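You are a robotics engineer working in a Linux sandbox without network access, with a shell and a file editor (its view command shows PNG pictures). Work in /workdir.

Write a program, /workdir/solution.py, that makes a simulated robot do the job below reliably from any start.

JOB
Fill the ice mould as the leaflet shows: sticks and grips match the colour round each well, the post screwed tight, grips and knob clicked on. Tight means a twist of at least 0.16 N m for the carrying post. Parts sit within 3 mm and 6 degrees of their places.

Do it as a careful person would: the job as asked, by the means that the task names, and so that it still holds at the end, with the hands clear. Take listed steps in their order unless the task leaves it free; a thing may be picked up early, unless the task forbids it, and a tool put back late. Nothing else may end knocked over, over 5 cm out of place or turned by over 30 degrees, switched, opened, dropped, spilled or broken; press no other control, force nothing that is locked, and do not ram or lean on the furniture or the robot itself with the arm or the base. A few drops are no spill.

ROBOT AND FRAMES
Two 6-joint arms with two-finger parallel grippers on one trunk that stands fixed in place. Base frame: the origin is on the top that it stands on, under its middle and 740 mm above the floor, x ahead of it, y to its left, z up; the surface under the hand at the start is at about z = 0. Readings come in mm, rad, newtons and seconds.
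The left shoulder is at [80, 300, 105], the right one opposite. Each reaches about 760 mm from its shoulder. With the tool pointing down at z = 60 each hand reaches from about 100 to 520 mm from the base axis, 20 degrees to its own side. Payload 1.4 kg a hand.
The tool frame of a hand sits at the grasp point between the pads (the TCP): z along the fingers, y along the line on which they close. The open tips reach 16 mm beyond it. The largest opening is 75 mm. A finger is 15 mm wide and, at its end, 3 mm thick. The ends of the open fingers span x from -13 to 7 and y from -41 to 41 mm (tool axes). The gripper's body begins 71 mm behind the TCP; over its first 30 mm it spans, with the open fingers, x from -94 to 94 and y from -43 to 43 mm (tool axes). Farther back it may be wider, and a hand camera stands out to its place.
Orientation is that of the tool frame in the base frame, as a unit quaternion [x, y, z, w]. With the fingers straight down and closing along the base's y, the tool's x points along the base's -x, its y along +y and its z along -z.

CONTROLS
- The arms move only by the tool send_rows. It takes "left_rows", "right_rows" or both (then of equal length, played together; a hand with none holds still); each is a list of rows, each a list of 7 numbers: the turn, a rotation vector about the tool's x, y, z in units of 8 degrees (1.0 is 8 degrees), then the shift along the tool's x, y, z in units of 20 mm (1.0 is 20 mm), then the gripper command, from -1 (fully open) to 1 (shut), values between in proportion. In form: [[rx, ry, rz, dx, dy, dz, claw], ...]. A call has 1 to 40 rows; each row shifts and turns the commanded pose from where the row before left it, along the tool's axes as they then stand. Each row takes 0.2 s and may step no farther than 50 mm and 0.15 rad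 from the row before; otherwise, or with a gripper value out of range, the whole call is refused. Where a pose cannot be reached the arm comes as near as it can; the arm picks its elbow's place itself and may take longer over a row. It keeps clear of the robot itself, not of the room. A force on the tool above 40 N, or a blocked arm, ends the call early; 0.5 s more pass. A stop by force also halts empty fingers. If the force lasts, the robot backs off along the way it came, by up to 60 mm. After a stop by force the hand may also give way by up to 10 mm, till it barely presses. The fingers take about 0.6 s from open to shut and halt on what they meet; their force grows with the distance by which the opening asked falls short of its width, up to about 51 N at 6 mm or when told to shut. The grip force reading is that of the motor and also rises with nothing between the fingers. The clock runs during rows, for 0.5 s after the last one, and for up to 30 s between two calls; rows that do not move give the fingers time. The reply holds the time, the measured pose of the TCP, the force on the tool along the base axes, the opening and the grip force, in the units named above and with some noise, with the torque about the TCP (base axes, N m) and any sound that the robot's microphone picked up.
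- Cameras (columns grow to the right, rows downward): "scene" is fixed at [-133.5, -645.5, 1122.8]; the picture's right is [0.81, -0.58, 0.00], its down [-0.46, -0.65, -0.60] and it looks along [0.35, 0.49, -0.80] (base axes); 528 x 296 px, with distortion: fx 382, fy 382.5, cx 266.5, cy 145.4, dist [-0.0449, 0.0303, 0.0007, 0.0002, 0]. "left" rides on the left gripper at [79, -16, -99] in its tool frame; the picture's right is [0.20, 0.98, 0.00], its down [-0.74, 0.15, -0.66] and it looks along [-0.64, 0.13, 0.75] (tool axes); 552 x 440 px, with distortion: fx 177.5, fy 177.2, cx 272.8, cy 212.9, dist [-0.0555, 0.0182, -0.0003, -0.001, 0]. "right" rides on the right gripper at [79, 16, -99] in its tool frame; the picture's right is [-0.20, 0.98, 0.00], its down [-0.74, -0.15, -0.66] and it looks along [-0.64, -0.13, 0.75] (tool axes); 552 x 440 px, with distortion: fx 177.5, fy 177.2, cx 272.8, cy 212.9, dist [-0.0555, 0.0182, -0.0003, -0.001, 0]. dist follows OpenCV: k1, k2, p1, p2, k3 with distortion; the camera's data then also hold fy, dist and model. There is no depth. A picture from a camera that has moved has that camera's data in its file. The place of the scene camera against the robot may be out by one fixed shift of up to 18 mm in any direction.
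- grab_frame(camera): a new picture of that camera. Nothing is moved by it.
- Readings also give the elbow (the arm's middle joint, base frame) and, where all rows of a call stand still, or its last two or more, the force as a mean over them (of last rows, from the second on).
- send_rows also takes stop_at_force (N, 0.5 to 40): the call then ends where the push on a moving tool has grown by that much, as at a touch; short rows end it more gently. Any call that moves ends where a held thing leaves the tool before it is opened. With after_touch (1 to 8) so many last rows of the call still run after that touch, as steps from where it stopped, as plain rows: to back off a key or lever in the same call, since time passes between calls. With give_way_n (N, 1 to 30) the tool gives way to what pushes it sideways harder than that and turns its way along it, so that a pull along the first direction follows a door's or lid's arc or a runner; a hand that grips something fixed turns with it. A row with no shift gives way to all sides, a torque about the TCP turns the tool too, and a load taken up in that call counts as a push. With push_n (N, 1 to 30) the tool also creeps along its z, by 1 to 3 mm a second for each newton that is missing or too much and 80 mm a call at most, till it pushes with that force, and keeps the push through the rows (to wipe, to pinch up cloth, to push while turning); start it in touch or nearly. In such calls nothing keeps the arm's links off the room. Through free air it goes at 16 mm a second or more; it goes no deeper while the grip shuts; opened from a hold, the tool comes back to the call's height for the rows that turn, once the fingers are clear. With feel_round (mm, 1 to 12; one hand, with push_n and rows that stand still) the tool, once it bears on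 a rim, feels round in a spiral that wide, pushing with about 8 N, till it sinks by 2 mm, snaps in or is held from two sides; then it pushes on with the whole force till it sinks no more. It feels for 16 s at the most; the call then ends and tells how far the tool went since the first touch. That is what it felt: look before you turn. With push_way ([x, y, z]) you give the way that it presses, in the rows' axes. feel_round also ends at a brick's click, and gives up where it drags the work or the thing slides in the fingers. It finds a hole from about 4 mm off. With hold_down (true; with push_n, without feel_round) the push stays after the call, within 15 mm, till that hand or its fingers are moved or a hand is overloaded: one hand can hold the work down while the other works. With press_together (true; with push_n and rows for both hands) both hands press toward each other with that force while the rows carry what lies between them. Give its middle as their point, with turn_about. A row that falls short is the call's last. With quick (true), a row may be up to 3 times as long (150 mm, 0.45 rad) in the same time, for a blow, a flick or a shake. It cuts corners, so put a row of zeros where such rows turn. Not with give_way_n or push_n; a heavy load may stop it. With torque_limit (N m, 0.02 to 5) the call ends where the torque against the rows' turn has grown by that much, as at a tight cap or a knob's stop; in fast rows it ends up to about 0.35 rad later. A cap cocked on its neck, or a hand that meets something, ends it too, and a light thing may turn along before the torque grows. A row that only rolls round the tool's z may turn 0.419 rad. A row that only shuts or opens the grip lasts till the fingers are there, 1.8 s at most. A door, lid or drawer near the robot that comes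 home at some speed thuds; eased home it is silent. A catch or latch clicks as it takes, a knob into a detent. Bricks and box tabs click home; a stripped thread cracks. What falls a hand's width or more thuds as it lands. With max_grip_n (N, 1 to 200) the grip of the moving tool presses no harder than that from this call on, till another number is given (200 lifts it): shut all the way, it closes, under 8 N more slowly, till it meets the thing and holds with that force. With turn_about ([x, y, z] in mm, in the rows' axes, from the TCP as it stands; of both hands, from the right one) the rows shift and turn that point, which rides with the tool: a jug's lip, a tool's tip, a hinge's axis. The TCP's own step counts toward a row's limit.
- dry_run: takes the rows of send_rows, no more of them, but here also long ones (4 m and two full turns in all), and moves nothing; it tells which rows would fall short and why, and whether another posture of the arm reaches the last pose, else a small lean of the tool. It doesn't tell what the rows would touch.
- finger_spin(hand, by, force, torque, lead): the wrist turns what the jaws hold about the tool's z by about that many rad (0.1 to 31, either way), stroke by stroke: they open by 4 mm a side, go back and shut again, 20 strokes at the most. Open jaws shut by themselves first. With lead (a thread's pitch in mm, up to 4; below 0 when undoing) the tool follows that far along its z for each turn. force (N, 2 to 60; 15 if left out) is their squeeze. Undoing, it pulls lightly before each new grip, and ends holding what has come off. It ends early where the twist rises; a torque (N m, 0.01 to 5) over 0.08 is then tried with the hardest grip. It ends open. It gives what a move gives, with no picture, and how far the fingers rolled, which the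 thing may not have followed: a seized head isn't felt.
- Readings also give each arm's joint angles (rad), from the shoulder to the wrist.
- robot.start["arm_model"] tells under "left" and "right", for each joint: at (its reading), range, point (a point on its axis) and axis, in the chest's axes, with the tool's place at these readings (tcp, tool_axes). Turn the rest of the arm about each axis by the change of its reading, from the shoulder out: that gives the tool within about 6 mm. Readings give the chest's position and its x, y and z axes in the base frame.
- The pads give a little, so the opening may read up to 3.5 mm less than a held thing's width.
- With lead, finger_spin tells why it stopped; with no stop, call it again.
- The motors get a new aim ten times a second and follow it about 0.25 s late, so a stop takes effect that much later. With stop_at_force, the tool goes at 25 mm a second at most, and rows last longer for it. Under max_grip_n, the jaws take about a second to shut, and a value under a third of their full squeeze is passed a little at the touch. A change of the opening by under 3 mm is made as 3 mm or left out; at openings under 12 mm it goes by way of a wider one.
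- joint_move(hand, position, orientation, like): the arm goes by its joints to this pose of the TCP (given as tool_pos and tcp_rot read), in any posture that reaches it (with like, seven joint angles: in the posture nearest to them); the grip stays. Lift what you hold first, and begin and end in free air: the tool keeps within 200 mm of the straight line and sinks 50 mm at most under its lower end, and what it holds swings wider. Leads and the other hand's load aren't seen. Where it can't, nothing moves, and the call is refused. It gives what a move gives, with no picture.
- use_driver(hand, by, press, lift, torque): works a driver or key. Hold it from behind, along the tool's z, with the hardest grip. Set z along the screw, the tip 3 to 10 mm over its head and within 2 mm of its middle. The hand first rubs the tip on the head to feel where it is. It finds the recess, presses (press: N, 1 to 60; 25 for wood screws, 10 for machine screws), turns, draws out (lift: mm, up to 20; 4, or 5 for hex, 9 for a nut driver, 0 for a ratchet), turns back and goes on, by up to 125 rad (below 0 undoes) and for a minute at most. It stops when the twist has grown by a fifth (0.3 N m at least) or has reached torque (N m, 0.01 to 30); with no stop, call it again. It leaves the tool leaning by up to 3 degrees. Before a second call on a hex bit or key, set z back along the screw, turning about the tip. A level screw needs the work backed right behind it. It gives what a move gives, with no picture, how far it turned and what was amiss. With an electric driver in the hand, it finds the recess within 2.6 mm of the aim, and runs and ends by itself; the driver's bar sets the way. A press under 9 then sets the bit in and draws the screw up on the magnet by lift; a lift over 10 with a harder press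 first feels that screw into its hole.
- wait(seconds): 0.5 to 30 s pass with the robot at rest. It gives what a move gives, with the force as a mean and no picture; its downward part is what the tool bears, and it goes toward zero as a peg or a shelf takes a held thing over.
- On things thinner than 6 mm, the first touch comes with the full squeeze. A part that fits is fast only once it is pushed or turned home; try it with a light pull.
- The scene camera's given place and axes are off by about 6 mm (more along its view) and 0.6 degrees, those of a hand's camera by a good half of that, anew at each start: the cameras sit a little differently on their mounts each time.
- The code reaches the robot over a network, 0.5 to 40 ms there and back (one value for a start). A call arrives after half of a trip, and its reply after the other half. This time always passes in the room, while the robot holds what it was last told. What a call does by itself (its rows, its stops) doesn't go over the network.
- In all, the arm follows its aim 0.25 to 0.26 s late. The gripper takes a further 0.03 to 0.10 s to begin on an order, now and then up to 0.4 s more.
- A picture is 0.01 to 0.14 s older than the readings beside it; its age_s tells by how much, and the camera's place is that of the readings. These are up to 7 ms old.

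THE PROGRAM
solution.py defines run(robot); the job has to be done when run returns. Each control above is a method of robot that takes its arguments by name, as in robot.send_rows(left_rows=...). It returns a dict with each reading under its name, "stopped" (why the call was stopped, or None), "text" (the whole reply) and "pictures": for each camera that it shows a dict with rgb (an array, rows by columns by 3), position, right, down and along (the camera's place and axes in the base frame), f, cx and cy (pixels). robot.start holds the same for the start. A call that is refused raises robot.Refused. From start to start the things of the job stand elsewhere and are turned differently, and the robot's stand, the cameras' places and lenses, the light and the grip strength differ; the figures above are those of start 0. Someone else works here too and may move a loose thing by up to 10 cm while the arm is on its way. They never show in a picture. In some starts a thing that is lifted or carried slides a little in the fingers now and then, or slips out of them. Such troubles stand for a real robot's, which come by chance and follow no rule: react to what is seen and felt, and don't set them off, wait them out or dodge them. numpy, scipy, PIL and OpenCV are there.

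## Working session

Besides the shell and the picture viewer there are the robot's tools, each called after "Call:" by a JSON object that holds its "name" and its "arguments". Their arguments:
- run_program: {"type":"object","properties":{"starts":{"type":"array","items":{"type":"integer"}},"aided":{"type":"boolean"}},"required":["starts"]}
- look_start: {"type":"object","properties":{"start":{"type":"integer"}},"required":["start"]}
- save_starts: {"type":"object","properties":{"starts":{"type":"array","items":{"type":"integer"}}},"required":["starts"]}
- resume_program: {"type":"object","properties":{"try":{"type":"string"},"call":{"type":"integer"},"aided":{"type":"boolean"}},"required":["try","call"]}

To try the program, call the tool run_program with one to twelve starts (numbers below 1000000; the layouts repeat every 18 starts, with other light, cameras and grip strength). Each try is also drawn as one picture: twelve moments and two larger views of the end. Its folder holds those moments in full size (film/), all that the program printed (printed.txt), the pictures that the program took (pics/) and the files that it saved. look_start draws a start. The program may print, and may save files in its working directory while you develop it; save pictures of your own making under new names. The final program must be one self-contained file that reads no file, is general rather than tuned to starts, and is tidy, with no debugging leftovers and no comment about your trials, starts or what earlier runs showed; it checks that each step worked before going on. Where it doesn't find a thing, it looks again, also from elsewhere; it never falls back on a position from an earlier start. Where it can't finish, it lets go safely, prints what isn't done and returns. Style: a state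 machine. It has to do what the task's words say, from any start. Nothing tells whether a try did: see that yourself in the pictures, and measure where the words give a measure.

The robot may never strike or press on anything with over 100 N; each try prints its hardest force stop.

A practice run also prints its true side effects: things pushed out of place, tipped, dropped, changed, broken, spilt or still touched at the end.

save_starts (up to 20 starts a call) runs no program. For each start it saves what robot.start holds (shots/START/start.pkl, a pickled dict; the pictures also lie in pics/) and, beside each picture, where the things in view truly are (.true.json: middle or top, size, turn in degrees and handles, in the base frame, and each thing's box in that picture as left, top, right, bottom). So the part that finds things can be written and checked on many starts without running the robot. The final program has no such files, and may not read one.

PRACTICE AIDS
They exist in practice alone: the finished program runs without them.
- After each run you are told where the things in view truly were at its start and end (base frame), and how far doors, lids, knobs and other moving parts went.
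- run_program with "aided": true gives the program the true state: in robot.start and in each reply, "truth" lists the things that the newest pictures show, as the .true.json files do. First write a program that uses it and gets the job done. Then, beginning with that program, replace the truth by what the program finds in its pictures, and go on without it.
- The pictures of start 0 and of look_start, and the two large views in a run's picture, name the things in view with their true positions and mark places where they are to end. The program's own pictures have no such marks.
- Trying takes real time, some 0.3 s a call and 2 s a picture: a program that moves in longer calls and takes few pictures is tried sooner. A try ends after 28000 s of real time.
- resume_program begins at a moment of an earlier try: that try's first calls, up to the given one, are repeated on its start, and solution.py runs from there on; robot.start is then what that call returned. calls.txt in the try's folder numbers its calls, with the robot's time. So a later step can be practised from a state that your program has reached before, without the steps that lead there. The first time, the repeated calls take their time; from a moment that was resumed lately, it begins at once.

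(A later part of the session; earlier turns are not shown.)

```bash
cd /workdir && cat src/t_task.py
```

```text
# ---------------------------------------------------------------- the job

SIGHTINGS = 8             # pictures of the block that calibrate an arm
CLUTCH_GRIP = 12          # N: slips on the post before its thread can come to harm
TIGHT_TWIST = 0.25        # N m beyond the joints' friction; 0.16 are asked for
CLICK_FORCES = (20, 26, 32)
NUDGES = [np.zeros(3), np.zeros(3), *(1.5 * level(np.arange(4) * np.pi / 2))]
LIKED_LEANS = (0.38, 0.24, 0.52)   # another one after each trouble
TOP_GRASP = 57.0          # height of the pads on a stick that stands in its tube
MOST_TROUBLES = 25


class State(Enum):
    START = auto()
    CHOOSE = auto()
    CALIBRATE = auto()
    LINK = auto()
    LOCATE = auto()
    SURVEY = auto()
    FIND_FALLEN = auto()
    PICK = auto()
    CARRY = auto()
    ALIGN = auto()
    LOWER = auto()
    CLICK = auto()
    RELEASE = auto()
    CHECK = auto()
    CENTRE = auto()
    SET_DOWN = auto()
    STAND = auto()
    SCREW = auto()
    RECOVER = auto()
    FINISH = auto()


class Job:
    """The state machine: each state is a method that gives the next state."""

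    def __init__(self, robot):
        self.robot, self.table, self.random = robot, Table(), np.random.default_rng(0)
        self.arms = {side: Arm(robot, side) for side in SIDE}
        self.arm, self.blocks, self.linked, self.tight = self.arms["left"], {}, False, False
        self.move, self.heading, self.frame, self.spot, self.attempts, self.regrip = NO_MOVE, 0.0, None, None, 0, False
        self.block_lost, self.lost_at, self.searches, self.views = False, None, 0, []
        self.troubles, self.patience, self.resets, self.unchecked, self.unclicked = 0, 0, 0, None, []

    def run(self, state=State.START):
        while state:
            try:
                state = getattr(self, state.name.lower())()
            except (Trouble, self.robot.Refused) as trouble:
                print("%s: %s" % (state.name, trouble))
                self.troubles += 1
                state = State.RECOVER if self.troubles < MOST_TROUBLES else State.FINISH

    # ---- helpers

    def travel(self, goal):
        """Moves the working arm round all obstacles to a pose or to joint positions."""
        arm = self.arm
        arm.resync()
        goal = arm.line(goal, goal)[-1] if isinstance(goal, Pose) else goal
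        arm.follow(arm.paced(route(arm, goal, self.table.obstacles(arm), self.random)))

    def use(self, side):
        """Parks the working arm if the other one is to work."""
        if side != self.arm.side:
            self.travel(PARKED[self.arm.side])
            self.arm = self.arms[side]
        return self.arm

    def look_round(self, foci, spread, earlier):
        self.travel(viewpoint(self.arm, foci, spread, earlier, self.table.obstacles(self.arm), self.random))
        return self.arm.look()

    def sight_load(self, view, settle=False):
        arm = self.arm
        self.regrip |= not fills(arm.load, arm.gap)
        arm.load = fit_load(view, arm.pose(), arm.load, self.table.solids(), settle, knocked=self.attempts > 0)

    def sight(self, load_too=True):
        """Finds the block, and the held part, in a new picture."""
        arm, table = self.arm, self.table
        view, solids = arm.look(), table.solids()
        if arm.load:
            if load_too:
                self.sight_load(view)
            solids.append(arm.load.moved(arm.pose()))
        self.frame = fit_rings(view, table.block, solids, 3.0, 0.008)
        if self.frame is None:
            self.block_lost = True
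            raise Trouble("the block isn't where it was")
        table.block = Block.at(self.frame)
        return view

    def fit_seated(self, site, spread):
        """Fits the part on a site to the newest picture."""
        part = self.table.seated(site).moved(self.frame)
        others = [other for other in self.table.solids() if norm((other.foot - part.foot)[:2]) > 5]
        return Fit(self.arm.view, part, spread, others, HIDDEN.get(site.kind, -1))

    def clasp(self, part):
        """Shuts the fingers on a part, and tells whether they have got it."""
        arm = self.arm
        arm.jaws(0)
        load = part.moved(arm.pose().inverse())
        if fills(load, arm.gap):
            load.foot[1] -= (load.foot + held_at(load) * load.axis)[1]   # the jaws centre it
            arm.load, arm.sounds = load, ""
        return arm.load is not None

    def aim(self, height):
        """The tool pose that holds the load at this height over its site."""
        foot = self.frame(in_block(self.move.site, height) + NUDGES[self.attempts % len(NUDGES)])
        return upright(self.arm.load, foot, self.heading)

    def load_offset(self):
        """Where the load's foot is against its site, at the height of the block's top."""
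        return self.frame.inverse()(self.arm.pose()(self.arm.load.foot)) - in_block(self.move.site, 0)

    def try_again(self, why):
        """Lifts the load for another attempt; after several it is put down and taken anew."""
        load, self.attempts = self.arm.load, self.attempts + 1
        if not self.arm.rise(HANDLING[load.kind].entry + 14 - self.load_offset()[2]):
            return State.RELEASE
        if self.attempts % len(NUDGES) == 0:
            self.regrip = True
            raise Trouble("the %s %s" % (load, why))
        return State.ALIGN

    def lose_load(self):
        """Notes where to look for a load that has left the fingers: on its site, if it was right over that."""
        table, site = self.table, self.move.site
        if not (site and self.frame and norm(self.load_offset()[:2]) < 15):
            self.lost_at = self.arm.pose().p
        elif site.kind in CLICKING:
            table.loose.append(table.seated(site).moved(self.frame).shifted(5 * UP))
        else:
            table.filled.append(site)
            self.unchecked = site
        self.arm.load = None

    def swing(self, load, foot, heading, free=True):
        """Turns the hand about the upright through a point, to a heading."""
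        headings = np.linspace(self.heading, heading, int(abs(heading - self.heading) / 0.13) + 2)[1:]
        path = [self.arm.joints(upright(load, foot, heading)) for heading in headings]
        if min(map(joint_room, path)) < 0:
            raise Trouble("the %s arm can't turn so far" % self.arm.side)
        self.arm.follow(path, free)
        self.heading = heading

    # ---- states

    def start(self):
        for side, arm in self.arms.items():
            arm.move(Pose(arm.pose().p + 40 * UP, attitude(0.0, 0.25)), Pose([340, 310 * SIDE[side], 200], attitude(0.0, 0.43)),
                     *([PARKED[side]] if arm is not self.arm else []), free=False)
        return State.CHOOSE

    def choose(self):
        table = self.table
        if self.block_lost:
            return State.LOCATE
        if self.unchecked:
            return State.CHECK
        if self.arm.load:
            return State.SET_DOWN if self.regrip or self.troubles > self.patience else State.CARRY
        for side in SIDE:
            if side not in self.blocks:
                self.use(side)
                return State.CALIBRATE
            if len(self.blocks) == 2 and not self.linked:
                return State.LINK
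            if any(TRAY_SIDE[kind] == side for kind, _ in table.missing()) and (self.linked or self.searches < 2):
                return State.SURVEY
        if POST in table.filled and not self.tight:
            return State.SCREW
        if not table.next_sites():
            return State.FINISH
        self.move = next_move(table, self.arms, LIKED_LEANS[self.troubles % len(LIKED_LEANS)])
        self.attempts, self.resets, self.regrip, self.patience = 0, 0, False, self.troubles + 3
        self.use(self.move.side)
        return State.PICK

    def calibrate(self):
        """Looks at the block from many poses, which shows how the arm and its camera truly stand."""
        arm, table, s = self.arm, self.table, SIDE[self.arm.side]
        self.travel(Pose([290, 150 * s - 50, 190], attitude(-0.8 * s, 0.35)))
        views, sightings, tour = [arm.first_view], [], []
        for _ in range(3 * SIGHTINGS):
            view = arm.look()
            views.append(view)
            frame = fit_rings(view, table.block, [], 10, 0.04, (10, 7, 4, 2.5, 2)) if sightings else None
            if frame is None:
                frame, sightings, tour = table.find_block(view), [], []
            if frame is None:
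                self.travel(viewpoint(arm, [[330, -30, 0]], 150, views[1:], table.obstacles(arm), self.random))
                continue
            table.votes += ring_colours(view, frame, [])
            sightings.append((view, frame.inverse() @ view.pose))
            fingers = fit_fingers(views, arm.given_mount)
            table.block, misfit = arm.calibrate(sightings, fingers)
            while misfit > 1.5 and len(sightings) > 2:   # the block has been moved since the first of them
                del sightings[0]
                table.block, misfit = arm.calibrate(sightings, fingers)
            if len(sightings) == SIGHTINGS:
                self.blocks[arm.side] = table.block
                return State.CHOOSE
            tour = tour or calibration_poses(arm, table.block, [view.q for view, _ in sightings], SIGHTINGS - len(sightings),
                                             table.obstacles(arm), self.random)
            self.travel(tour.pop(0))
        raise Trouble("the block can't be found")

    def link(self):
        """Shifts the right arm's frame onto the left one's, so that both see the block in one place."""
        left, right = self.blocks["left"], self.blocks["right"]
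        if norm(left.centre - right.centre) > 30:
            self.use("left")
            self.locate()
            left = self.table.block
        self.arms["right"].base = left.frame() @ right.frame().inverse() @ self.arms["right"].base
        self.table.block, self.linked = left, True
        return State.CHOOSE

    def locate(self):
        """Finds the block after it has been moved."""
        table, views = self.table, []
        for count in range(5):
            views.append(self.look_round([table.block.centre], 70 + 20 * count, views))
            frame = table.find_block(views[-1])
            if frame is not None:
                table.block, self.block_lost = Block.at(frame), False
                return State.CHOOSE
        raise Trouble("the block can't be found")

    def survey(self):
        """Looks for the missing parts: where one was lost, else on their tray's side and then on the other side."""
        table, views = self.table, []
        side = min(TRAY_SIDE[kind] for kind, _ in table.missing())
        kinds = [kind for kind in TRAY_SIDE if TRAY_SIDE[kind] == side]
        lost = self.lost_at is not None
        if lost:
            side, foci, spread = self.arm.side, [self.lost_at], 80
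        else:
            side = OTHER[side] if self.linked and self.searches % 3 == 2 else side
            foci, spread = [table.block.centre + [-10, 260 * SIDE[side], 0]], 120
        over_tray = not lost and side == TRAY_SIDE[kinds[0]]
        self.lost_at, self.searches = None, self.searches + 1
        self.use(side)
        for count in range(5):
            views.append(self.look_round(foci, spread, views))
            table.review(views[-1], table.loose)
            if count:
                table.search(views, kinds)
                if not any(kind in kinds for kind, _ in table.missing()):
                    self.searches = 0
                    return State.CHOOSE
                found = [part.foot for part in table.loose if part.kind in kinds]
                foci, spread = (found, 60) if found and count < 3 and over_tray else (foci, 1.3 * spread)
        self.views = views
        return State.FIND_FALLEN

    def find_fallen(self):
        """Searches the survey's pictures for a missing part that lies on its side, and makes sure of it from close by."""
        table, views = self.table, []
        agreed, part = table.search_fallen(self.views)
        if agreed > 0.45:
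            for _ in range(3):
                views.append(self.look_round([part.middle()], 25, views))
            agreed, part = table.search_fallen(views)
        if agreed < 0.52:
            raise Trouble("not found: " + ", ".join(str(Part(kind, colour, UP)) for kind, colour in table.missing()))
        table.loose.append(part)
        self.searches = 0
        return State.CHOOSE

    def pick(self):
        arm, table, part, grasp = self.arm, self.table, self.move.part, self.move.grasp
        arm.opening = HANDLING[part.kind].opening
        self.travel(grasp.shifted(HOVER * UP))
        view = arm.look()
        fit = table.seek(view, part)
        gone = table.review(view, [other for other in table.loose if 0 < norm(other.foot - part.foot) < 150])
        if fit.agreed < 0.45:
            table.loose.remove(part)
            gone.append(part)
        if gone:
            self.lost_at = gone[-1].foot
            raise Trouble("the %s isn't where it was" % gone[-1])
        if norm(fit.part.foot - part.foot) > 9:
            part.foot = fit.part.foot
            raise Trouble("the %s stands a little aside" % part)
        for _ in range(3):
            grasp, part.foot = grasp.shifted(fit.part.foot - part.foot), fit.part.foot
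            arm.move(grasp.shifted(18 * UP), grasp)
            if abs(grasp.inverse()(arm.pose()(PAD))[1]) > 4.5:
                raise Trouble("the fingers don't get round the %s" % part)
            close = table.refit(arm.look(), part, 2.0, (5, 3, 2))
            fit = close if close.agreed > 0.45 else fit
            if norm((arm.pose()(PAD) - grasp(PAD) - (fit.part.foot - part.foot)) * [0.8, 0.8, 1]) < 3.2:
                break
        table.take(part)
        if not self.clasp(fit.part):
            self.lost_at = part.foot
            raise Trouble("the fingers missed the %s" % part)
        self.spot = part.foot
        if not (arm.rise(HOVER) and fills(arm.load, arm.gap)):
            raise Trouble("the %s doesn't come up with the hand" % part)
        self.sight_load(arm.look(), settle=True)
        return State.CARRY

    def carry(self):
        arm, table, site = self.arm, self.table, self.move.site
        self.heading = site and placing_stance(table, arm, arm.load, site, None)[1]
        if self.heading is None:
            return State.SET_DOWN
        self.travel(upright(arm.load, table.block.frame()(in_block(site, HANDLING[site.kind].entry + 20)), self.heading))
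        return State.ALIGN

    def align(self):
        """Brings the load's foot just over its site, by eye."""
        arm = self.arm
        for count in range(7):
            before = arm.load
            self.sight()
            if norm(arm.load.foot - before.foot) > 4:
                raise Trouble("the %s has slid in the fingers" % arm.load)
            goal = self.aim(HANDLING[arm.load.kind].entry + 6)
            if count and norm((arm.pose()(arm.load.foot) - goal(arm.load.foot))[:2]) < 1.2 + 0.09 * count ** 2:
                return State.LOWER
            arm.arrive(goal, arm.load.foot)
        raise Trouble("the %s can't be brought over its place" % arm.load)

    def lower(self):
        """Lowers the load gently past the rim that it has to clear, and on; where it catches it is rocked."""
        arm, kind = self.arm, self.arm.load.kind
        for step, (height, limit) in enumerate(HANDLING[kind].steps):
            pose = self.aim(height)
            arm.move(pose, speed=5 + 4 * step, finish=4, free=False)
            for way in (np.pi / 2, 0.0, None):
                if step == 0:
                    self.sight(load_too=kind not in HIDDEN)
                offset = self.load_offset()
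                if offset[2] < limit and norm(offset[:2]) < 7:
                    break
                if way is None or norm(offset[:2]) > 7:
                    return self.try_again("doesn't go into place")
                arm.rock(pose, pose(arm.load.foot) + (offset[2] - height) * UP, self.heading + way)
        return State.CLICK if kind in CLICKING else State.RELEASE

    def click(self):
        """Pushes the load home, harder and harder till it is heard to snap."""
        arm, q, pushed = self.arm, self.arm.at(), 0
        with suppress(Trouble):   # a hard push may count as a blocked arm
            for force in CLICK_FORCES:
                arm.press(q, np.linspace(pushed, force, int((force - pushed) / 6) + 2)[1:])
                pushed = force
                if arm.heard_click() or norm(arm.force) > 31:
                    break
        arm.press(q, [pushed / 2, 0])
        if not arm.heard_click():
            if self.attempts < 4:
                return self.try_again("doesn't click")
            self.unclicked.append(self.move.site)
        return State.RELEASE

    def release(self):
        arm, opening = self.arm, HANDLING[self.move.site.kind].opening
        arm.load, self.unchecked = None, self.move.site
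        self.table.filled.append(self.move.site)
        arm.jaws(opening)
        if arm.gap < opening - 5:   # the fingers are caught in what is underneath and would take it along
            arm.jaws(0)
            arm.rise(12)
            arm.jaws(opening)
        arm.rise(HOVER + 5)
        return State.CHECK

    def check(self):
        """Makes sure by eye that the last part is in its place, from elsewhere if it doesn't show."""
        table, site, views, scores = self.table, self.unchecked, [], []
        while True:
            views.append(self.sight())
            fit = self.fit_seated(site, standing(1.5, 3.0))
            scores += [fit.agreed] if fit.shown > 0.3 else []
            if max(scores, default=0) > 0.55 or len(views) == 3:
                break
            self.travel(viewpoint(self.arm, [fit.part.foot], 50, views, table.obstacles(self.arm), self.random))
        self.unchecked = None
        if scores and np.mean(scores) < 0.42:
            table.filled.remove(site)
            self.lost_at = fit.part.foot
            raise Trouble("the %s isn't in its place" % fit.part)
        return State.CENTRE if site.kind == "stick" else State.CHOOSE

    def centre(self):
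        """A stick has play in its tube: one that stands too far to one side is taken by its top and set in again."""
        arm, table, site, axis = self.arm, self.table, self.move.site, self.move.grasp.R[2]
        fit = self.fit_seated(site, standing(2.0, 0.05))
        stick = fit.part.moved(self.frame.inverse())
        if fit.agreed < 0.55 or norm(stick.foot - table.seated(site).foot) < 1.5 + 0.3 * self.resets:
            return State.CHOOSE
        load = Part(stick.kind, stick.colour, PAD - TOP_GRASP * axis, axis)
        _, self.heading = best_stance(arm, load, fit.part.foot, HOVER + 20, table.obstacles(arm, site=site))
        if self.heading is None:
            return State.CHOOSE
        arm.opening, self.unchecked, self.attempts, self.resets = HANDLING["stick"].opening, site, 0, self.resets + 1
        self.travel(upright(load, fit.part.foot + HOVER * UP, self.heading))
        self.sight()
        grasp = upright(load, self.frame(stick.foot), self.heading)
        arm.move(grasp.shifted(18 * UP))
        for _ in range(4):
            arm.arrive(grasp, PAD)
            if norm(arm.pose()(PAD) - grasp(PAD)) < 2.8:
                break
        else:
            raise Trouble("the fingers don't get round the %s" % stick)
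        if not self.clasp(stick.moved(self.frame)):
            raise Trouble("the fingers missed the %s" % stick)
        table.filled.remove(site)
        self.unchecked = None
        return State.ALIGN if arm.rise(HOVER + 20) else State.RELEASE

    def set_down(self):
        """Brings the load over a free spot, to be taken again from there."""
        arm, table, load, laid = self.arm, self.table, self.arm.load, self.move.laid
        if laid:
            self.travel(toppled(load, laid).shifted(30 * UP))
            self.spot = laid.foot
            arm.move(toppled(load, laid).shifted(10 * UP), speed=12)
            return State.STAND
        spots = [self.move.spot] if self.move.site is None else table.free_spots() or [self.spot]
        (_, heading), self.spot = max(((placing_stance(table, arm, load, None, spot), spot) for spot in spots),
                                      key=lambda choice: choice[0][0])
        if heading is None:
            raise Trouble("there is no place to put the %s down" % load)
        self.travel(upright(load, self.spot + 30 * UP, heading))
        self.sight_load(arm.look())
        arm.move(upright(arm.load, self.spot + 10 * UP, heading), speed=12)
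        return State.STAND

    def stand(self):
        """Lowers the load till it is felt to stand, and lets go of it."""
        arm, load, start = self.arm, self.arm.load, self.arm.pose()
        with suppress(Trouble):   # a load that is barely held may leave the fingers as it lands
            for depth in np.arange(5, (start(load.foot) - self.spot)[2] + 20, 5):
                arm.move(start.shifted(-depth * UP), speed=6, finish=5, free=False)
                if arm.pose().p[2] - start.p[2] + depth > 3.5:
                    break
        part = load.moved(arm.pose())
        self.table.loose.append(Part(part.kind, part.colour, [*part.foot[:2], self.spot[2]], part.axis if part.lies() else UP))
        arm.load = None
        arm.jaws(HANDLING[load.kind].opening)
        arm.rise(HOVER + 5)
        return State.CHOOSE

    def screw(self):
        """Runs the post down stroke by stroke with a grip that slips when it is home, then tightens it."""
        table, opening = self.table, HANDLING["post"].opening
        post = Part("post", None, table.block.centre + 2 * UP)
        sweeps = {side: widest_sweep(arm, post, table.obstacles(arm, site=POST)) for side, arm in self.arms.items()}
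        side = max(sweeps, key=lambda side: sweeps[side][0] * (1.15 if side == self.arm.side else 1))
        sweep, load, headings = sweeps[side]
        if not sweep:
            raise Trouble("no arm can turn the post")
        arm, middle = self.use(side), np.mean(headings)
        arm.opening, self.heading = opening, middle
        self.travel(upright(load, post.foot + (HOVER + 5) * UP, middle))
        self.sight()
        foot = self.frame(2 * UP)
        arm.move(upright(load, foot + 30 * UP, middle), upright(load, foot, middle))
        self.swing(load, foot, middle - 0.2)
        friction, turned = arm.torque[2], 0.0
        while not self.tight:
            if turned > 50:
                raise Trouble("the post doesn't get tight")
            arm.resync()
            self.swing(load, foot, headings[0])
            arm.jaws(0, CLUTCH_GRIP)
            if abs(arm.gap - post.width(HANDLING["post"].grasp)) > 6:
                self.unchecked = POST
                raise Trouble("the fingers missed the post")
            self.swing(load, foot - 4 * UP, headings[-1], free=False)
            turned, home = turned + sweep, arm.torque[2] - friction > 0.1
            arm.jaws(opening)
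            if home or turned > 32:
                self.tight = self.tighten(load, foot, middle)
        self.swing(load, foot, middle)
        arm.rise(HOVER + 5)
        return State.CHOOSE

    def tighten(self, load, foot, middle):
        """Turns the post on in small steps with the full grip; tells whether the twist has come up."""
        arm = self.arm
        self.swing(load, foot, middle + 0.35)
        self.swing(load, foot, middle + 0.2)
        friction, twist = arm.torque[2], 0.0
        arm.jaws(0)
        while twist < TIGHT_TWIST and self.heading > middle - 0.25:
            self.swing(load, foot - 5 * UP, self.heading - 0.03, free=False)
            twist = arm.torque[2] - friction
        arm.jaws(HANDLING["post"].opening)
        return twist >= TIGHT_TWIST

    def recover(self):
        """Gets the hand free and up after any trouble."""
        arm = self.arm
        arm.mishaps.append(arm.pose())
        if arm.load and not arm.holds():
            self.lose_load()
        if not arm.load:
            if arm.opening == 0 and arm.gap > 2:
                arm.jaws(min(arm.gap + 8, FULL_GAP))
            arm.rise(45)
            arm.jaws(max(arm.opening, 40))
            return State.CHOOSE
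        over_spot = norm((arm.pose()(arm.load.foot) - self.spot)[:2]) < 8
        if over_spot and not fills(arm.load, arm.gap):   # it has slipped on the way up, and is too weakly held to be carried
            return State.STAND
        if not (arm.rise(20) and arm.rise(25)):
            return State.STAND if over_spot or self.move.site is None else State.RELEASE
        self.sight_load(arm.look())
        return State.CHOOSE

    def finish(self):
        """Lets go of everything, takes the hands away, and tells what isn't done."""
        for step in (self.let_go, lambda: self.travel(PARKED[self.arm.side])):
            try:
                step()
            except (Trouble, self.robot.Refused) as trouble:
                print("FINISH: %s" % trouble)
        undone = ["the %s isn't on" % self.table.seated(site) for site in SITES if site not in self.table.filled]
        undone += ["the %s wasn't heard to click" % self.table.seated(site) for site in self.unclicked]
        undone += [] if self.tight else ["the post isn't tight"]
        print("Not done: " + "; ".join(undone) if undone else "The mould is filled.")

    def let_go(self):
        if self.recover() is State.CHOOSE and self.arm.load:
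            self.set_down()
        if self.arm.load:
            self.stand()


def run(robot):
    Job(robot).run()
```

```bash
cd /workdir && sed -n 440,500p runs/040_start78*/log.txt | cut -c1-200; cat src/e_arm.py
```

```text
      fit[check] purple stick shown 1.00 agreed 0.86 moved [-0.98  0.17  0.85]
      TRUE beetroot stick [-0.53 -0.32 -1.42] z 14.0 tilt 0
#447 t=619 CENTRE 
      fit[centre] purple stick shown 1.00 agreed 0.86 moved [-0.41 -0.46  0.  ]
#447 t=619 PICK left green stick at [458.51 336.91   4.84] -> Site(kind='stick', well=2) merit 19 lean 22
      fit[pick] green stick shown 1.00 agreed 0.90 moved [1.53 0.72 0.34]
      fit[pick] green stick shown 1.00 agreed 0.78 moved [-0.17 -0.18  0.78]
      #453 jaws (0,) gap 19.6 moved [ 0.11  0.09 -0.49] F [1.4 0.1 4.9] T [0.14 0.16 0.01]
      #454 follow* err [-0.86 -0.12  1.46] rot 3 F [ 0.   0.1 -4.6] T [ 0.04 -0.1  -0.01] gap 19.6
      load moved along -0.1 across -2.2 y -0.1 pivot 1.7
      load [21.82 -0.03 57.91] [-0.4  -0.   -0.92]
#455 t=629 CARRY 
#457 t=633 ALIGN 
      #458 sight dblock [ 0.48  0.75 -0.07] tilt [2. 0.] offset [-1.1  -1.55 49.31] true-seen [ 0.91  0.25 -1.22] tilt 2
      #460 sight dblock [ 0.06  0.16 -0.11] tilt [ 1. -1.] offset [ 0.27 -0.09 37.27] true-seen [ 1.08  0.64 -1.25] tilt 2
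#460 t=635 LOWER 
      #461 follow* err [-0.11  0.99 -0.21] rot 1 F [-0.4 -0.9  3.3] T [ 0.19  0.03 -0.05] gap 19.6
      #462 sight dblock [-0.37 -0.3  -0.21] tilt [ 4. -0.] offset [-0.31  1.26 22.43] true-seen [ 0.95  0.14 -1.27] tilt 2
      #463 follow* err [-0.52  0.    0.18] rot 2 F [0.5 1.4 4.1] T [ 0.03  0.15 -0.08] gap 19.6
#463 t=638 RELEASE 
      #464 jaws (36,) gap 35.6 moved [-0.07 -0.42 -0.06] F [1.2 0.4 3.8] T [ 0.    0.14 -0.12]
      #465 follow* err [-1.05  0.41  0.88] rot 2 F [ 0.5  0.2 -4. ] T [-0.06 -0.06 -0.04] gap 35.6
#465 t=640 CHECK 
      #466 sight dblock [ 0.61 -0.18  0.04] tilt [ 1. -0.] 
      fit[check] green stick shown 1.00 agreed 0.82 moved [ 0.62 -1.44  0.35]
      TRUE cucumber stick [ 1.35 -0.61 -1.06] z 14.0 tilt 0
#466 t=640 CENTRE 
      fit[centre] green stick shown 1.00 agreed 0.81 moved [ 0.93 -1.64 -0.  ]
      #469 sight dblock [ 0.43  0.63 -0.49] tilt [ 2. -0.] 
      #472 jaws (0,) gap 31.3 moved [-0.03 -0.17 -0.06] F [-0.3 -1.8  3.7] T [ 0.17  0.02 -0.03]
CENTRE: the fingers missed the green stick
#472 t=646 RECOVER 
      #473 jaws (39.3,) gap 39.2 moved [ 0.02  0.   -0.14] F [-0.9 -0.2  3.7] T [0.16 0.03 0.01]
      #474 follow* err [-0.13 -0.29  0.43] rot 0 F [-0.5 -0.2 -4. ] T [-0.04 -0.11 -0.01] gap 39.2
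      #475 jaws (40,) gap 39.2 moved [-0.06  0.57  0.07] F [-0.5  0.6 -4.3] T [-0.05 -0.14 -0.01]
#475 t=650 CHECK 
      #476 sight dblock [-0.49 -0.44 -0.19] tilt [ 1. -1.] 
      fit[check] green stick shown 1.00 agreed 0.81 moved [ 1.05 -0.93  0.24]
      TRUE cucumber stick [ 1.35 -0.61 -0.85] z 14.0 tilt 0
#476 t=650 CENTRE 
      fit[centre] green stick shown 1.00 agreed 0.81 moved [ 1.27 -1.06 -0.  ]
#476 t=650 PICK left orange stick at [458.35 187.12   4.72] -> Site(kind='stick', well=3) merit 18 lean 14
      fit[pick] orange stick shown 1.00 agreed 0.77 moved [ 1.55 -0.62  0.24]
      fit[pick] orange stick shown 1.00 agreed 0.86 moved [-0.21  0.07  0.14]
      #482 jaws (0,) gap 19.8 moved [ 0.33 -0.42 -0.31] F [0.7 0.8 5.1] T [ 0.08  0.09 -0.05]
      #483 follow* err [-1.63  0.29 -1.93] rot 7 F [-11.2   2.2  -4.6] T [-0.01 -0.12 -0.01] gap 19.8
      load moved along 1.0 across -1.4 y -0.1 pivot -0.4
      load [13.66  0.03 60.09] [-0.23 -0.   -0.97]
#484 t=658 CARRY 
#486 t=663 ALIGN 
      #487 sight dblock [-1.39  0.48 -0.05] tilt [ 2. -1.] offset [ 0.65 -1.44 49.8 ] true-seen [ 0.73 -0.3  -1.89] tilt 0
      #489 sight dblock [ 0.09 -0.24 -0.07] tilt [ 3. -2.] offset [-1.55 -0.04 36.34] true-seen [ 1.05 -0.52 -2.5 ] tilt 1
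      #491 sight dblock [ 0.14 -0.09 -0.09] tilt [ 2. -1.] offset [-0.84  0.3  36.7 ] true-seen [ 1.31 -0.51 -1.74] tilt 0
#491 t=666 LOWER 
      #492 follow* err [-0.22 -0.34  0.64] rot 2 F [ 2.5 -4.3  4. ] T [ 0.18  0.02 -0.03] gap 19.8
      #493 sight dblock [-0.26 -0.23 -0.07] tilt [ 3. -1.] offset [ 0.17 -0.11 23.08] true-seen [ 1.59  0.28 -2.18] tilt 0
      #494 follow* err [-0.02  0.25  0.94] rot 6 F [ 0.4 -0.4  3.8] T [0.12 0.09 0.  ] gap 19.8
#494 t=670 RELEASE 
      #495 jaws (36,) gap 35.8 moved [ 0.28 -0.21 -0.47] F [-1.3  0.1  3.3] T [0.1  0.03 0.04]
      #496 follow* err [-0.54  0.07 -0.59] rot 2 F [ 0.   1.  -3.7] T [-0.06 -0.06 -0.05] gap 35.8
#496 t=672 CHECK 
# ---------------------------------------------------------------- arms

BACKLASH = np.array([0.0034, 0.0012, 0.0005, 0.0006, 0.0028, 0.0014])  # a link trails its motor by this much
RUN_UP = 0.018                                                         # shorter steps stick and slip
STIFFNESS = np.array([80.0, 80, 80, 10, 10, 10]) * 1000                # N mm for each rad
FOLDED = 2.45                                                          # an elbow that brings the wrist near the body
FULL_GRIP = 200


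def lag(side, q, ways):
    """How far each joint trails its command when it runs one way (1, -1) or none: its friction grows with its load."""
    tool, points, axes = chain(side, q)
    outward = np.cross(axes[1], UP)
    reach, overhang = (tool.p - points[1]) @ outward, (tool([-44, 0, -110]) - points[3]) @ outward
    friction = np.array([7.8, 2.5 + 0.0625 * reach, 19.7, 19.7 + 0.066 * abs(overhang), 17.9, 15.7])
    return (ways * friction + [0.6, 1.3 - 0.016 * reach, -2.4, 2 - 0.074 * overhang, 0, 0.9]) / 1000


def as_row(step):
    return [*(np.degrees(rotvec(step.R)) / 8).tolist(), *(step.p / 20).tolist()]


class Arm:
    """One arm. Poses are true ones: the motors' readings corrected by a calibration."""

    def __init__(self, robot, side):
        self.robot, self.side, self.foot = robot, side, np.array([60.0, 300.0 * SIDE[side], 0.0])
        self.offsets, self.backlash, self.play = np.zeros(6), BACKLASH.copy(), np.zeros(6)
        self.base = STILL
        self.trim = np.zeros((3, 6))   # added to the lag, for each way that a joint may run
        self.opening, self.load, self.sounds = FULL_GAP, None, ""
        self.mishaps = []              # the hand's poses when something went wrong
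        self.read(robot.start)
        self.command = forward(side, self.q)
        self.first_view = self.view = View(robot.start["pictures"][side])
        self.mount = self.given_mount = self.command.inverse() @ self.view.pose

    def read(self, reply):
        side = self.side
        q = np.delete(np.array(reply[side + "_joint angles"], float), 2)
        tool = forward(side, q).p
        slopes = jacobian(side, q, tool)[:3]
        self.q = q + slopes.T @ np.linalg.solve(slopes @ slopes.T + 200 ** 2 * np.eye(3), reply[side + "_tool_pos"] - tool)
        self.gap = reply[side + "_finger_gap"]
        self.force, self.torque = np.array(reply[side + "_contact_force"]), np.array(reply[side + "_torque"])
        self.sounds += str(reply.get("heard") or "")

    def at(self):
        """Where the links are, in terms of motor angles without backlash."""
        return self.q - self.backlash * self.play

    def pose(self, q=None):
        return self.base @ forward(self.side, (self.at() if q is None else q) + self.offsets)

    def joints(self, pose):
        q = inverse(self.side, self.base.inverse() @ pose)
        return None if q is None else q - self.offsets

    def bearing(self, point):
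        return np.arctan2(point[1] - self.foot[1], point[0] - self.foot[0])

    def shape(self):
        """Points all over the hand and its load, in the tool's frame."""
        hand = hand_points(self.side, max(self.gap, self.opening))
        return np.vstack([hand, self.load.surface()]) if self.load else hand

    def look(self):
        view = self.view = View(self.robot.grab_frame(camera=self.side)["pictures"][self.side])
        view.q, view.play, view.gap = self.q, self.play, self.gap
        view.pose = self.pose() @ self.mount
        view.free *= hand_mask(view, self.mount)
        return view

    def send(self, commands):
        """Plays joint commands, one a row."""
        poses, q = [self.command], inverse(self.side, self.command)
        q = self.q if q is None else q
        for goal in commands:
            goal = np.clip(goal, JOINT_MIN - [0, 0, 0.06, 0, 0, 0], JOINT_MAX - 0.003)
            whole = poses[-1].inverse() @ forward(self.side, goal)
            pieces = int(max(norm(whole.p) / 46, norm(rotvec(whole.R)) / 0.14)) + 1
            poses += [forward(self.side, q + (goal - q) * piece / pieces) for piece in range(1, pieces + 1)]
            q = goal
        for first in range(1, len(poses), 40):
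            self.play_rows(poses[first:first + 40])

    def play_rows(self, poses, **options):
        claw = float(1 - 2 * self.opening / FULL_GAP)
        rows = [[*as_row(before.inverse() @ after), claw] for before, after in zip([self.command, *poses], poses)]
        reply = self.robot.send_rows(**{self.side + "_rows": rows}, **options)
        self.read(reply)
        self.command = poses[-1]
        if "short by 0.0 mm" in reply["text"] and not reply["stopped"]:   # the robot has only given up some of the turn
            self.command = Pose(self.command.p, forward(self.side, self.q).R)
        elif reply["stopped"] or "short by" in reply["text"]:
            self.command = forward(self.side, self.q)
            raise Trouble("the %s arm was held up: %s" % (self.side, reply["stopped"] or "out of reach"))

    def allows(self, pose):
        """Whether the robot lets the hand come down to a pose, as it keeps a wide berth of its own body."""
        hand = pose(hand_points(self.side, FULL_GAP))
        foot = min((self.foot, self.foot * [1, -1, 1]), key=lambda foot: norm(foot - pose.p))
        if norm((hand - foot)[:, :2]).min() > 105 and self.joints(pose)[2] < FOLDED:
            return True
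        outward, rows, before = unit((pose.p - foot) * [1, 1, 0]), [], self.command
        for shift in (70 * outward + 80 * UP, 45 * UP - 8 * outward, -4 * UP - 8 * outward):
            after = forward(self.side, self.joints(pose)).shifted(shift)
            rows.append([*as_row(before.inverse() @ after), -0.3])
            before = after
        return not re.search(r"fall short: row [\d, ]*[23]", self.robot.dry_run(**{self.side + "_rows": rows})["text"])

    def doubt(self, pose):
        """How often something has gone wrong with the hand at about this pose, or over it."""
        return sum(norm((pose.p - other.p) * [1, 1, 0.3]) < 28 and norm(rotvec(pose.R @ other.R.T)) < 0.2 for other in self.mishaps)

    def ways(self, path):
        """Which way each joint has to be urged at each point of a path."""
        path = np.vstack([self.at(), path])
        ways = np.zeros((len(path) - 1, 6), int)
        for j in range(6):
            at, way = path[0, j], 0
            for k in range(1, len(path)):
                ahead = path[k:, j] - at
                far = np.flatnonzero(abs(ahead) > 0.0015)
                if len(far) and ahead[0] * ahead[far[0]] >= 0:
                    way = int(np.sign(ahead[far[0]]))
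                if way * ahead[0] > 0:
                    at = path[k, j]
                ways[k - 1, j] = way
        return ways

    def lead(self, q, force):
        """How far the joints' commands have to run ahead for the tool to push upward with a force."""
        return force * jacobian(self.side, q, forward(self.side, q).p)[2] / STIFFNESS

    def follow(self, path, free=True):
        """Moves through joint positions, one a row, leading each joint by its friction and backlash.

        A move through free air also trims the lead for the next ones."""
        self.feel_load()
        path, start = np.array(path), self.q
        ways = self.ways(path)
        motors = path + self.backlash * np.where(ways == 0, self.play, ways)
        lift = WEIGHTS.get(self.load.kind, 0.0) if self.load else 0.0
        commands = [q + lag(self.side, q, way) + self.trim[way, range(6)] + self.lead(q, lift) for q, way in zip(motors, ways)]
        self.send([*commands, commands[-1]])
        self.feel_load()
        if free and abs(motors[-1] - self.q).max() > 0.08:
            raise Trouble("the %s arm didn't get to its place" % self.side)
        trail, play = np.vstack([start, motors]), self.play.copy()
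        for j, way in enumerate(ways[-1]):
            other = np.flatnonzero(ways[:, j] == -way) if way else []
            turn = other[-1] + 1 if len(other) else 0
            run = self.q[j] - trail[turn, j]
            play[j] = np.clip((-way if turn else play[j]) + run / self.backlash[j], -1, 1)
            if free and min(way * run, way * (motors[-1, j] - trail[turn, j])) > 0.012:
                self.trim[way, j] = np.clip(self.trim[way, j] + 0.4 * (motors[-1, j] - self.q[j]), -0.01, 0.01)
        self.play = play

    def line(self, start, end, step=8.0):
        """Joint positions along a straight line between two poses."""
        count = int(max(norm(end.p - start.p), 280 * norm(rotvec(end.R @ start.R.T))) / step) + 1
        path = [self.joints(start.toward(end, share)) for share in np.arange(1, count + 1) / count]
        if min(map(joint_room, path)) < -0.01:
            raise Trouble("a pose is out of the %s arm's reach" % self.side)
        return path

    def paced(self, corners, speed=36.0, finish=3.0):
        """A joint position for each row along a joint path, easing off at both ends."""
        corners = np.vstack([self.at(), corners])
        tips = np.array([forward(self.side, q).p for q in corners])
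        lengths = np.maximum(norm(np.diff(tips, axis=0)), 280 * abs(np.diff(corners, axis=0)).max(1)) + 1e-3
        marks = np.r_[0, np.cumsum(lengths)]
        left, size, stops = marks[-1], finish, []
        while left > 0.3 * size or not stops:
            stops.append(left)
            left -= size
            size = min(speed, size * 1.8, max(0.6 * left, min(speed, 12.0)))
        return np.stack([np.interp(stops[::-1], marks, corners[:, j]) for j in range(6)], 1)

    def move(self, *poses, speed=36.0, finish=3.0, free=True):
        poses = [self.pose(), *poses]
        self.follow(self.paced([q for a, b in zip(poses, poses[1:]) for q in self.line(a, b)], speed, finish), free)

    def rise(self, height):
        """Goes straight up by this much, or as far as the arm can; with a load that is fast, it comes back and tells so."""
        pose, path = self.pose(), []
        for lift in np.linspace(0, height, int(height / 6) + 2)[1:]:
            q = self.joints(pose.shifted(lift * UP))
            if joint_room(q) < min(0.03, joint_room(self.at())):
                break
            path.append(q)
        if path:
            self.follow(self.paced(path, finish=10.0), free=False)
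            if self.load and self.pose(path[-1]).p[2] - self.pose().p[2] > 11:
                self.move(pose, free=False)
                return False
        return True

    def run_up(self, pose, point):
        """Joint positions a little above a pose, from which every joint has a fair step to make."""
        goal = self.joints(pose)
        steps = np.maximum(abs(self.line(pose, pose.shifted(8 * UP))[-1] - goal), RUN_UP)
        steps = steps * (2 * np.array(list(np.ndindex(*[2] * 6))) - 1)
        astray = sum(norm(steps @ jacobian(self.side, goal, p)[:3].T - 8 * UP) for p in (pose.p, pose(point)))
        return goal + steps[astray.argmin()]

    def arrive(self, pose, point):
        """Comes down to a pose so that a point of the tool is right over its place."""
        goal, above = self.line(pose, pose)[-1], self.run_up(pose, point)
        self.follow([*self.paced([*self.line(self.pose(), self.pose(above))[:-1], above], finish=12.0), above, goal])

    def rock(self, pose, point, heading):
        """Rocks the hand at a pose about a level line through a point."""
        path = [self.joints(pose.turned(angle * level(heading), point)) for angle in (0.03, 0.06, 0, -0.06, -0.03, 0)]
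        self.follow([q for q in path if joint_room(q) > -0.01], free=False)

    def press(self, q, forces):
        """Pushes straight down from joint positions with these forces, one a row."""
        leads = [self.lead(q, -force) for force in forces]
        self.send([q + lead + lag(self.side, q, np.tanh(lead / 0.01)) for lead in [*leads, leads[-1]]])

    def jaws(self, opening, force=FULL_GRIP):
        self.opening = opening
        self.play_rows([self.command], max_grip_n=force)

    def holds(self):
        return bool(slides(self.load, self.gap))

    def feel_load(self):
        if self.load and not self.holds():
            raise Trouble("the %s has left the fingers" % self.load)

    def heard_click(self):
        return "snap" in self.sounds or "click" in self.sounds

    def resync(self):
        """The robot's commanded pose drifts from the sum of the rows; a move by the joints sets it anew."""
        here = forward(self.side, self.q)
        with suppress(self.robot.Refused):
            self.read(self.robot.joint_move(hand=self.side, position=here.p.tolist(), like=np.insert(self.q, 2, 0).tolist(),
                                            orientation=Rotation.from_matrix(here.R).as_quat().tolist()))
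            self.command, self.trim = here, np.zeros((3, 6))

    def calibrate(self, sightings, fingers):
        """Fits joint offsets, backlash, the base's tilt and the camera's mount to pictures of the block.

        sightings holds (view, the camera's pose in the block's frame). Gives the block and the worst misfit."""
        mount_error, information = fingers
        mount_root = np.linalg.cholesky(np.linalg.inv(np.linalg.inv(information) + np.diag([0.3] * 3 + [1e-6] * 3))).T
        first = Block.at(self.pose(sightings[0][0].q) @ self.mount @ sightings[0][1].inverse())
        guess = np.r_[np.zeros(6), BACKLASH, 0, -0.008, 0, mount_error, first.centre[:2], first.turn]
        spread = np.r_[1e-4, [0.05] * 5, [0.0008] * 6, 0.01, 0.01, 4]

        def unpack(x):
            self.offsets, self.backlash = x[:6], np.maximum(x[6:12], 3e-4)
            self.base = Pose([0, 0, x[14]], np.eye(3)).turned([x[12], x[13], 0], self.foot)
            self.mount = remount(self.given_mount, x[15:21])
            return Block(*x[21:])

        def misfit(x):
            frame, errors = unpack(x).frame(), [(x - guess)[:15] / spread, mount_root @ (x - guess)[15:21]]
            for view, camera in sightings:
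                seen = self.pose(view.q - x[6:12] * view.play) @ self.mount @ camera.inverse()
                errors += [(seen.p - frame.p) / 0.35, rotvec(seen.R @ frame.R.T) / 0.0013]
            return np.concatenate(errors)

        fit = least_squares(misfit, guess, x_scale=np.r_[spread, [1] * 3, [0.004] * 3, 5, 5, 0.02], loss="soft_l1", f_scale=2.5)
        return unpack(fit.x), 0.35 * norm(fit.fun[21:].reshape(-1, 6)[:, :3]).max()
```

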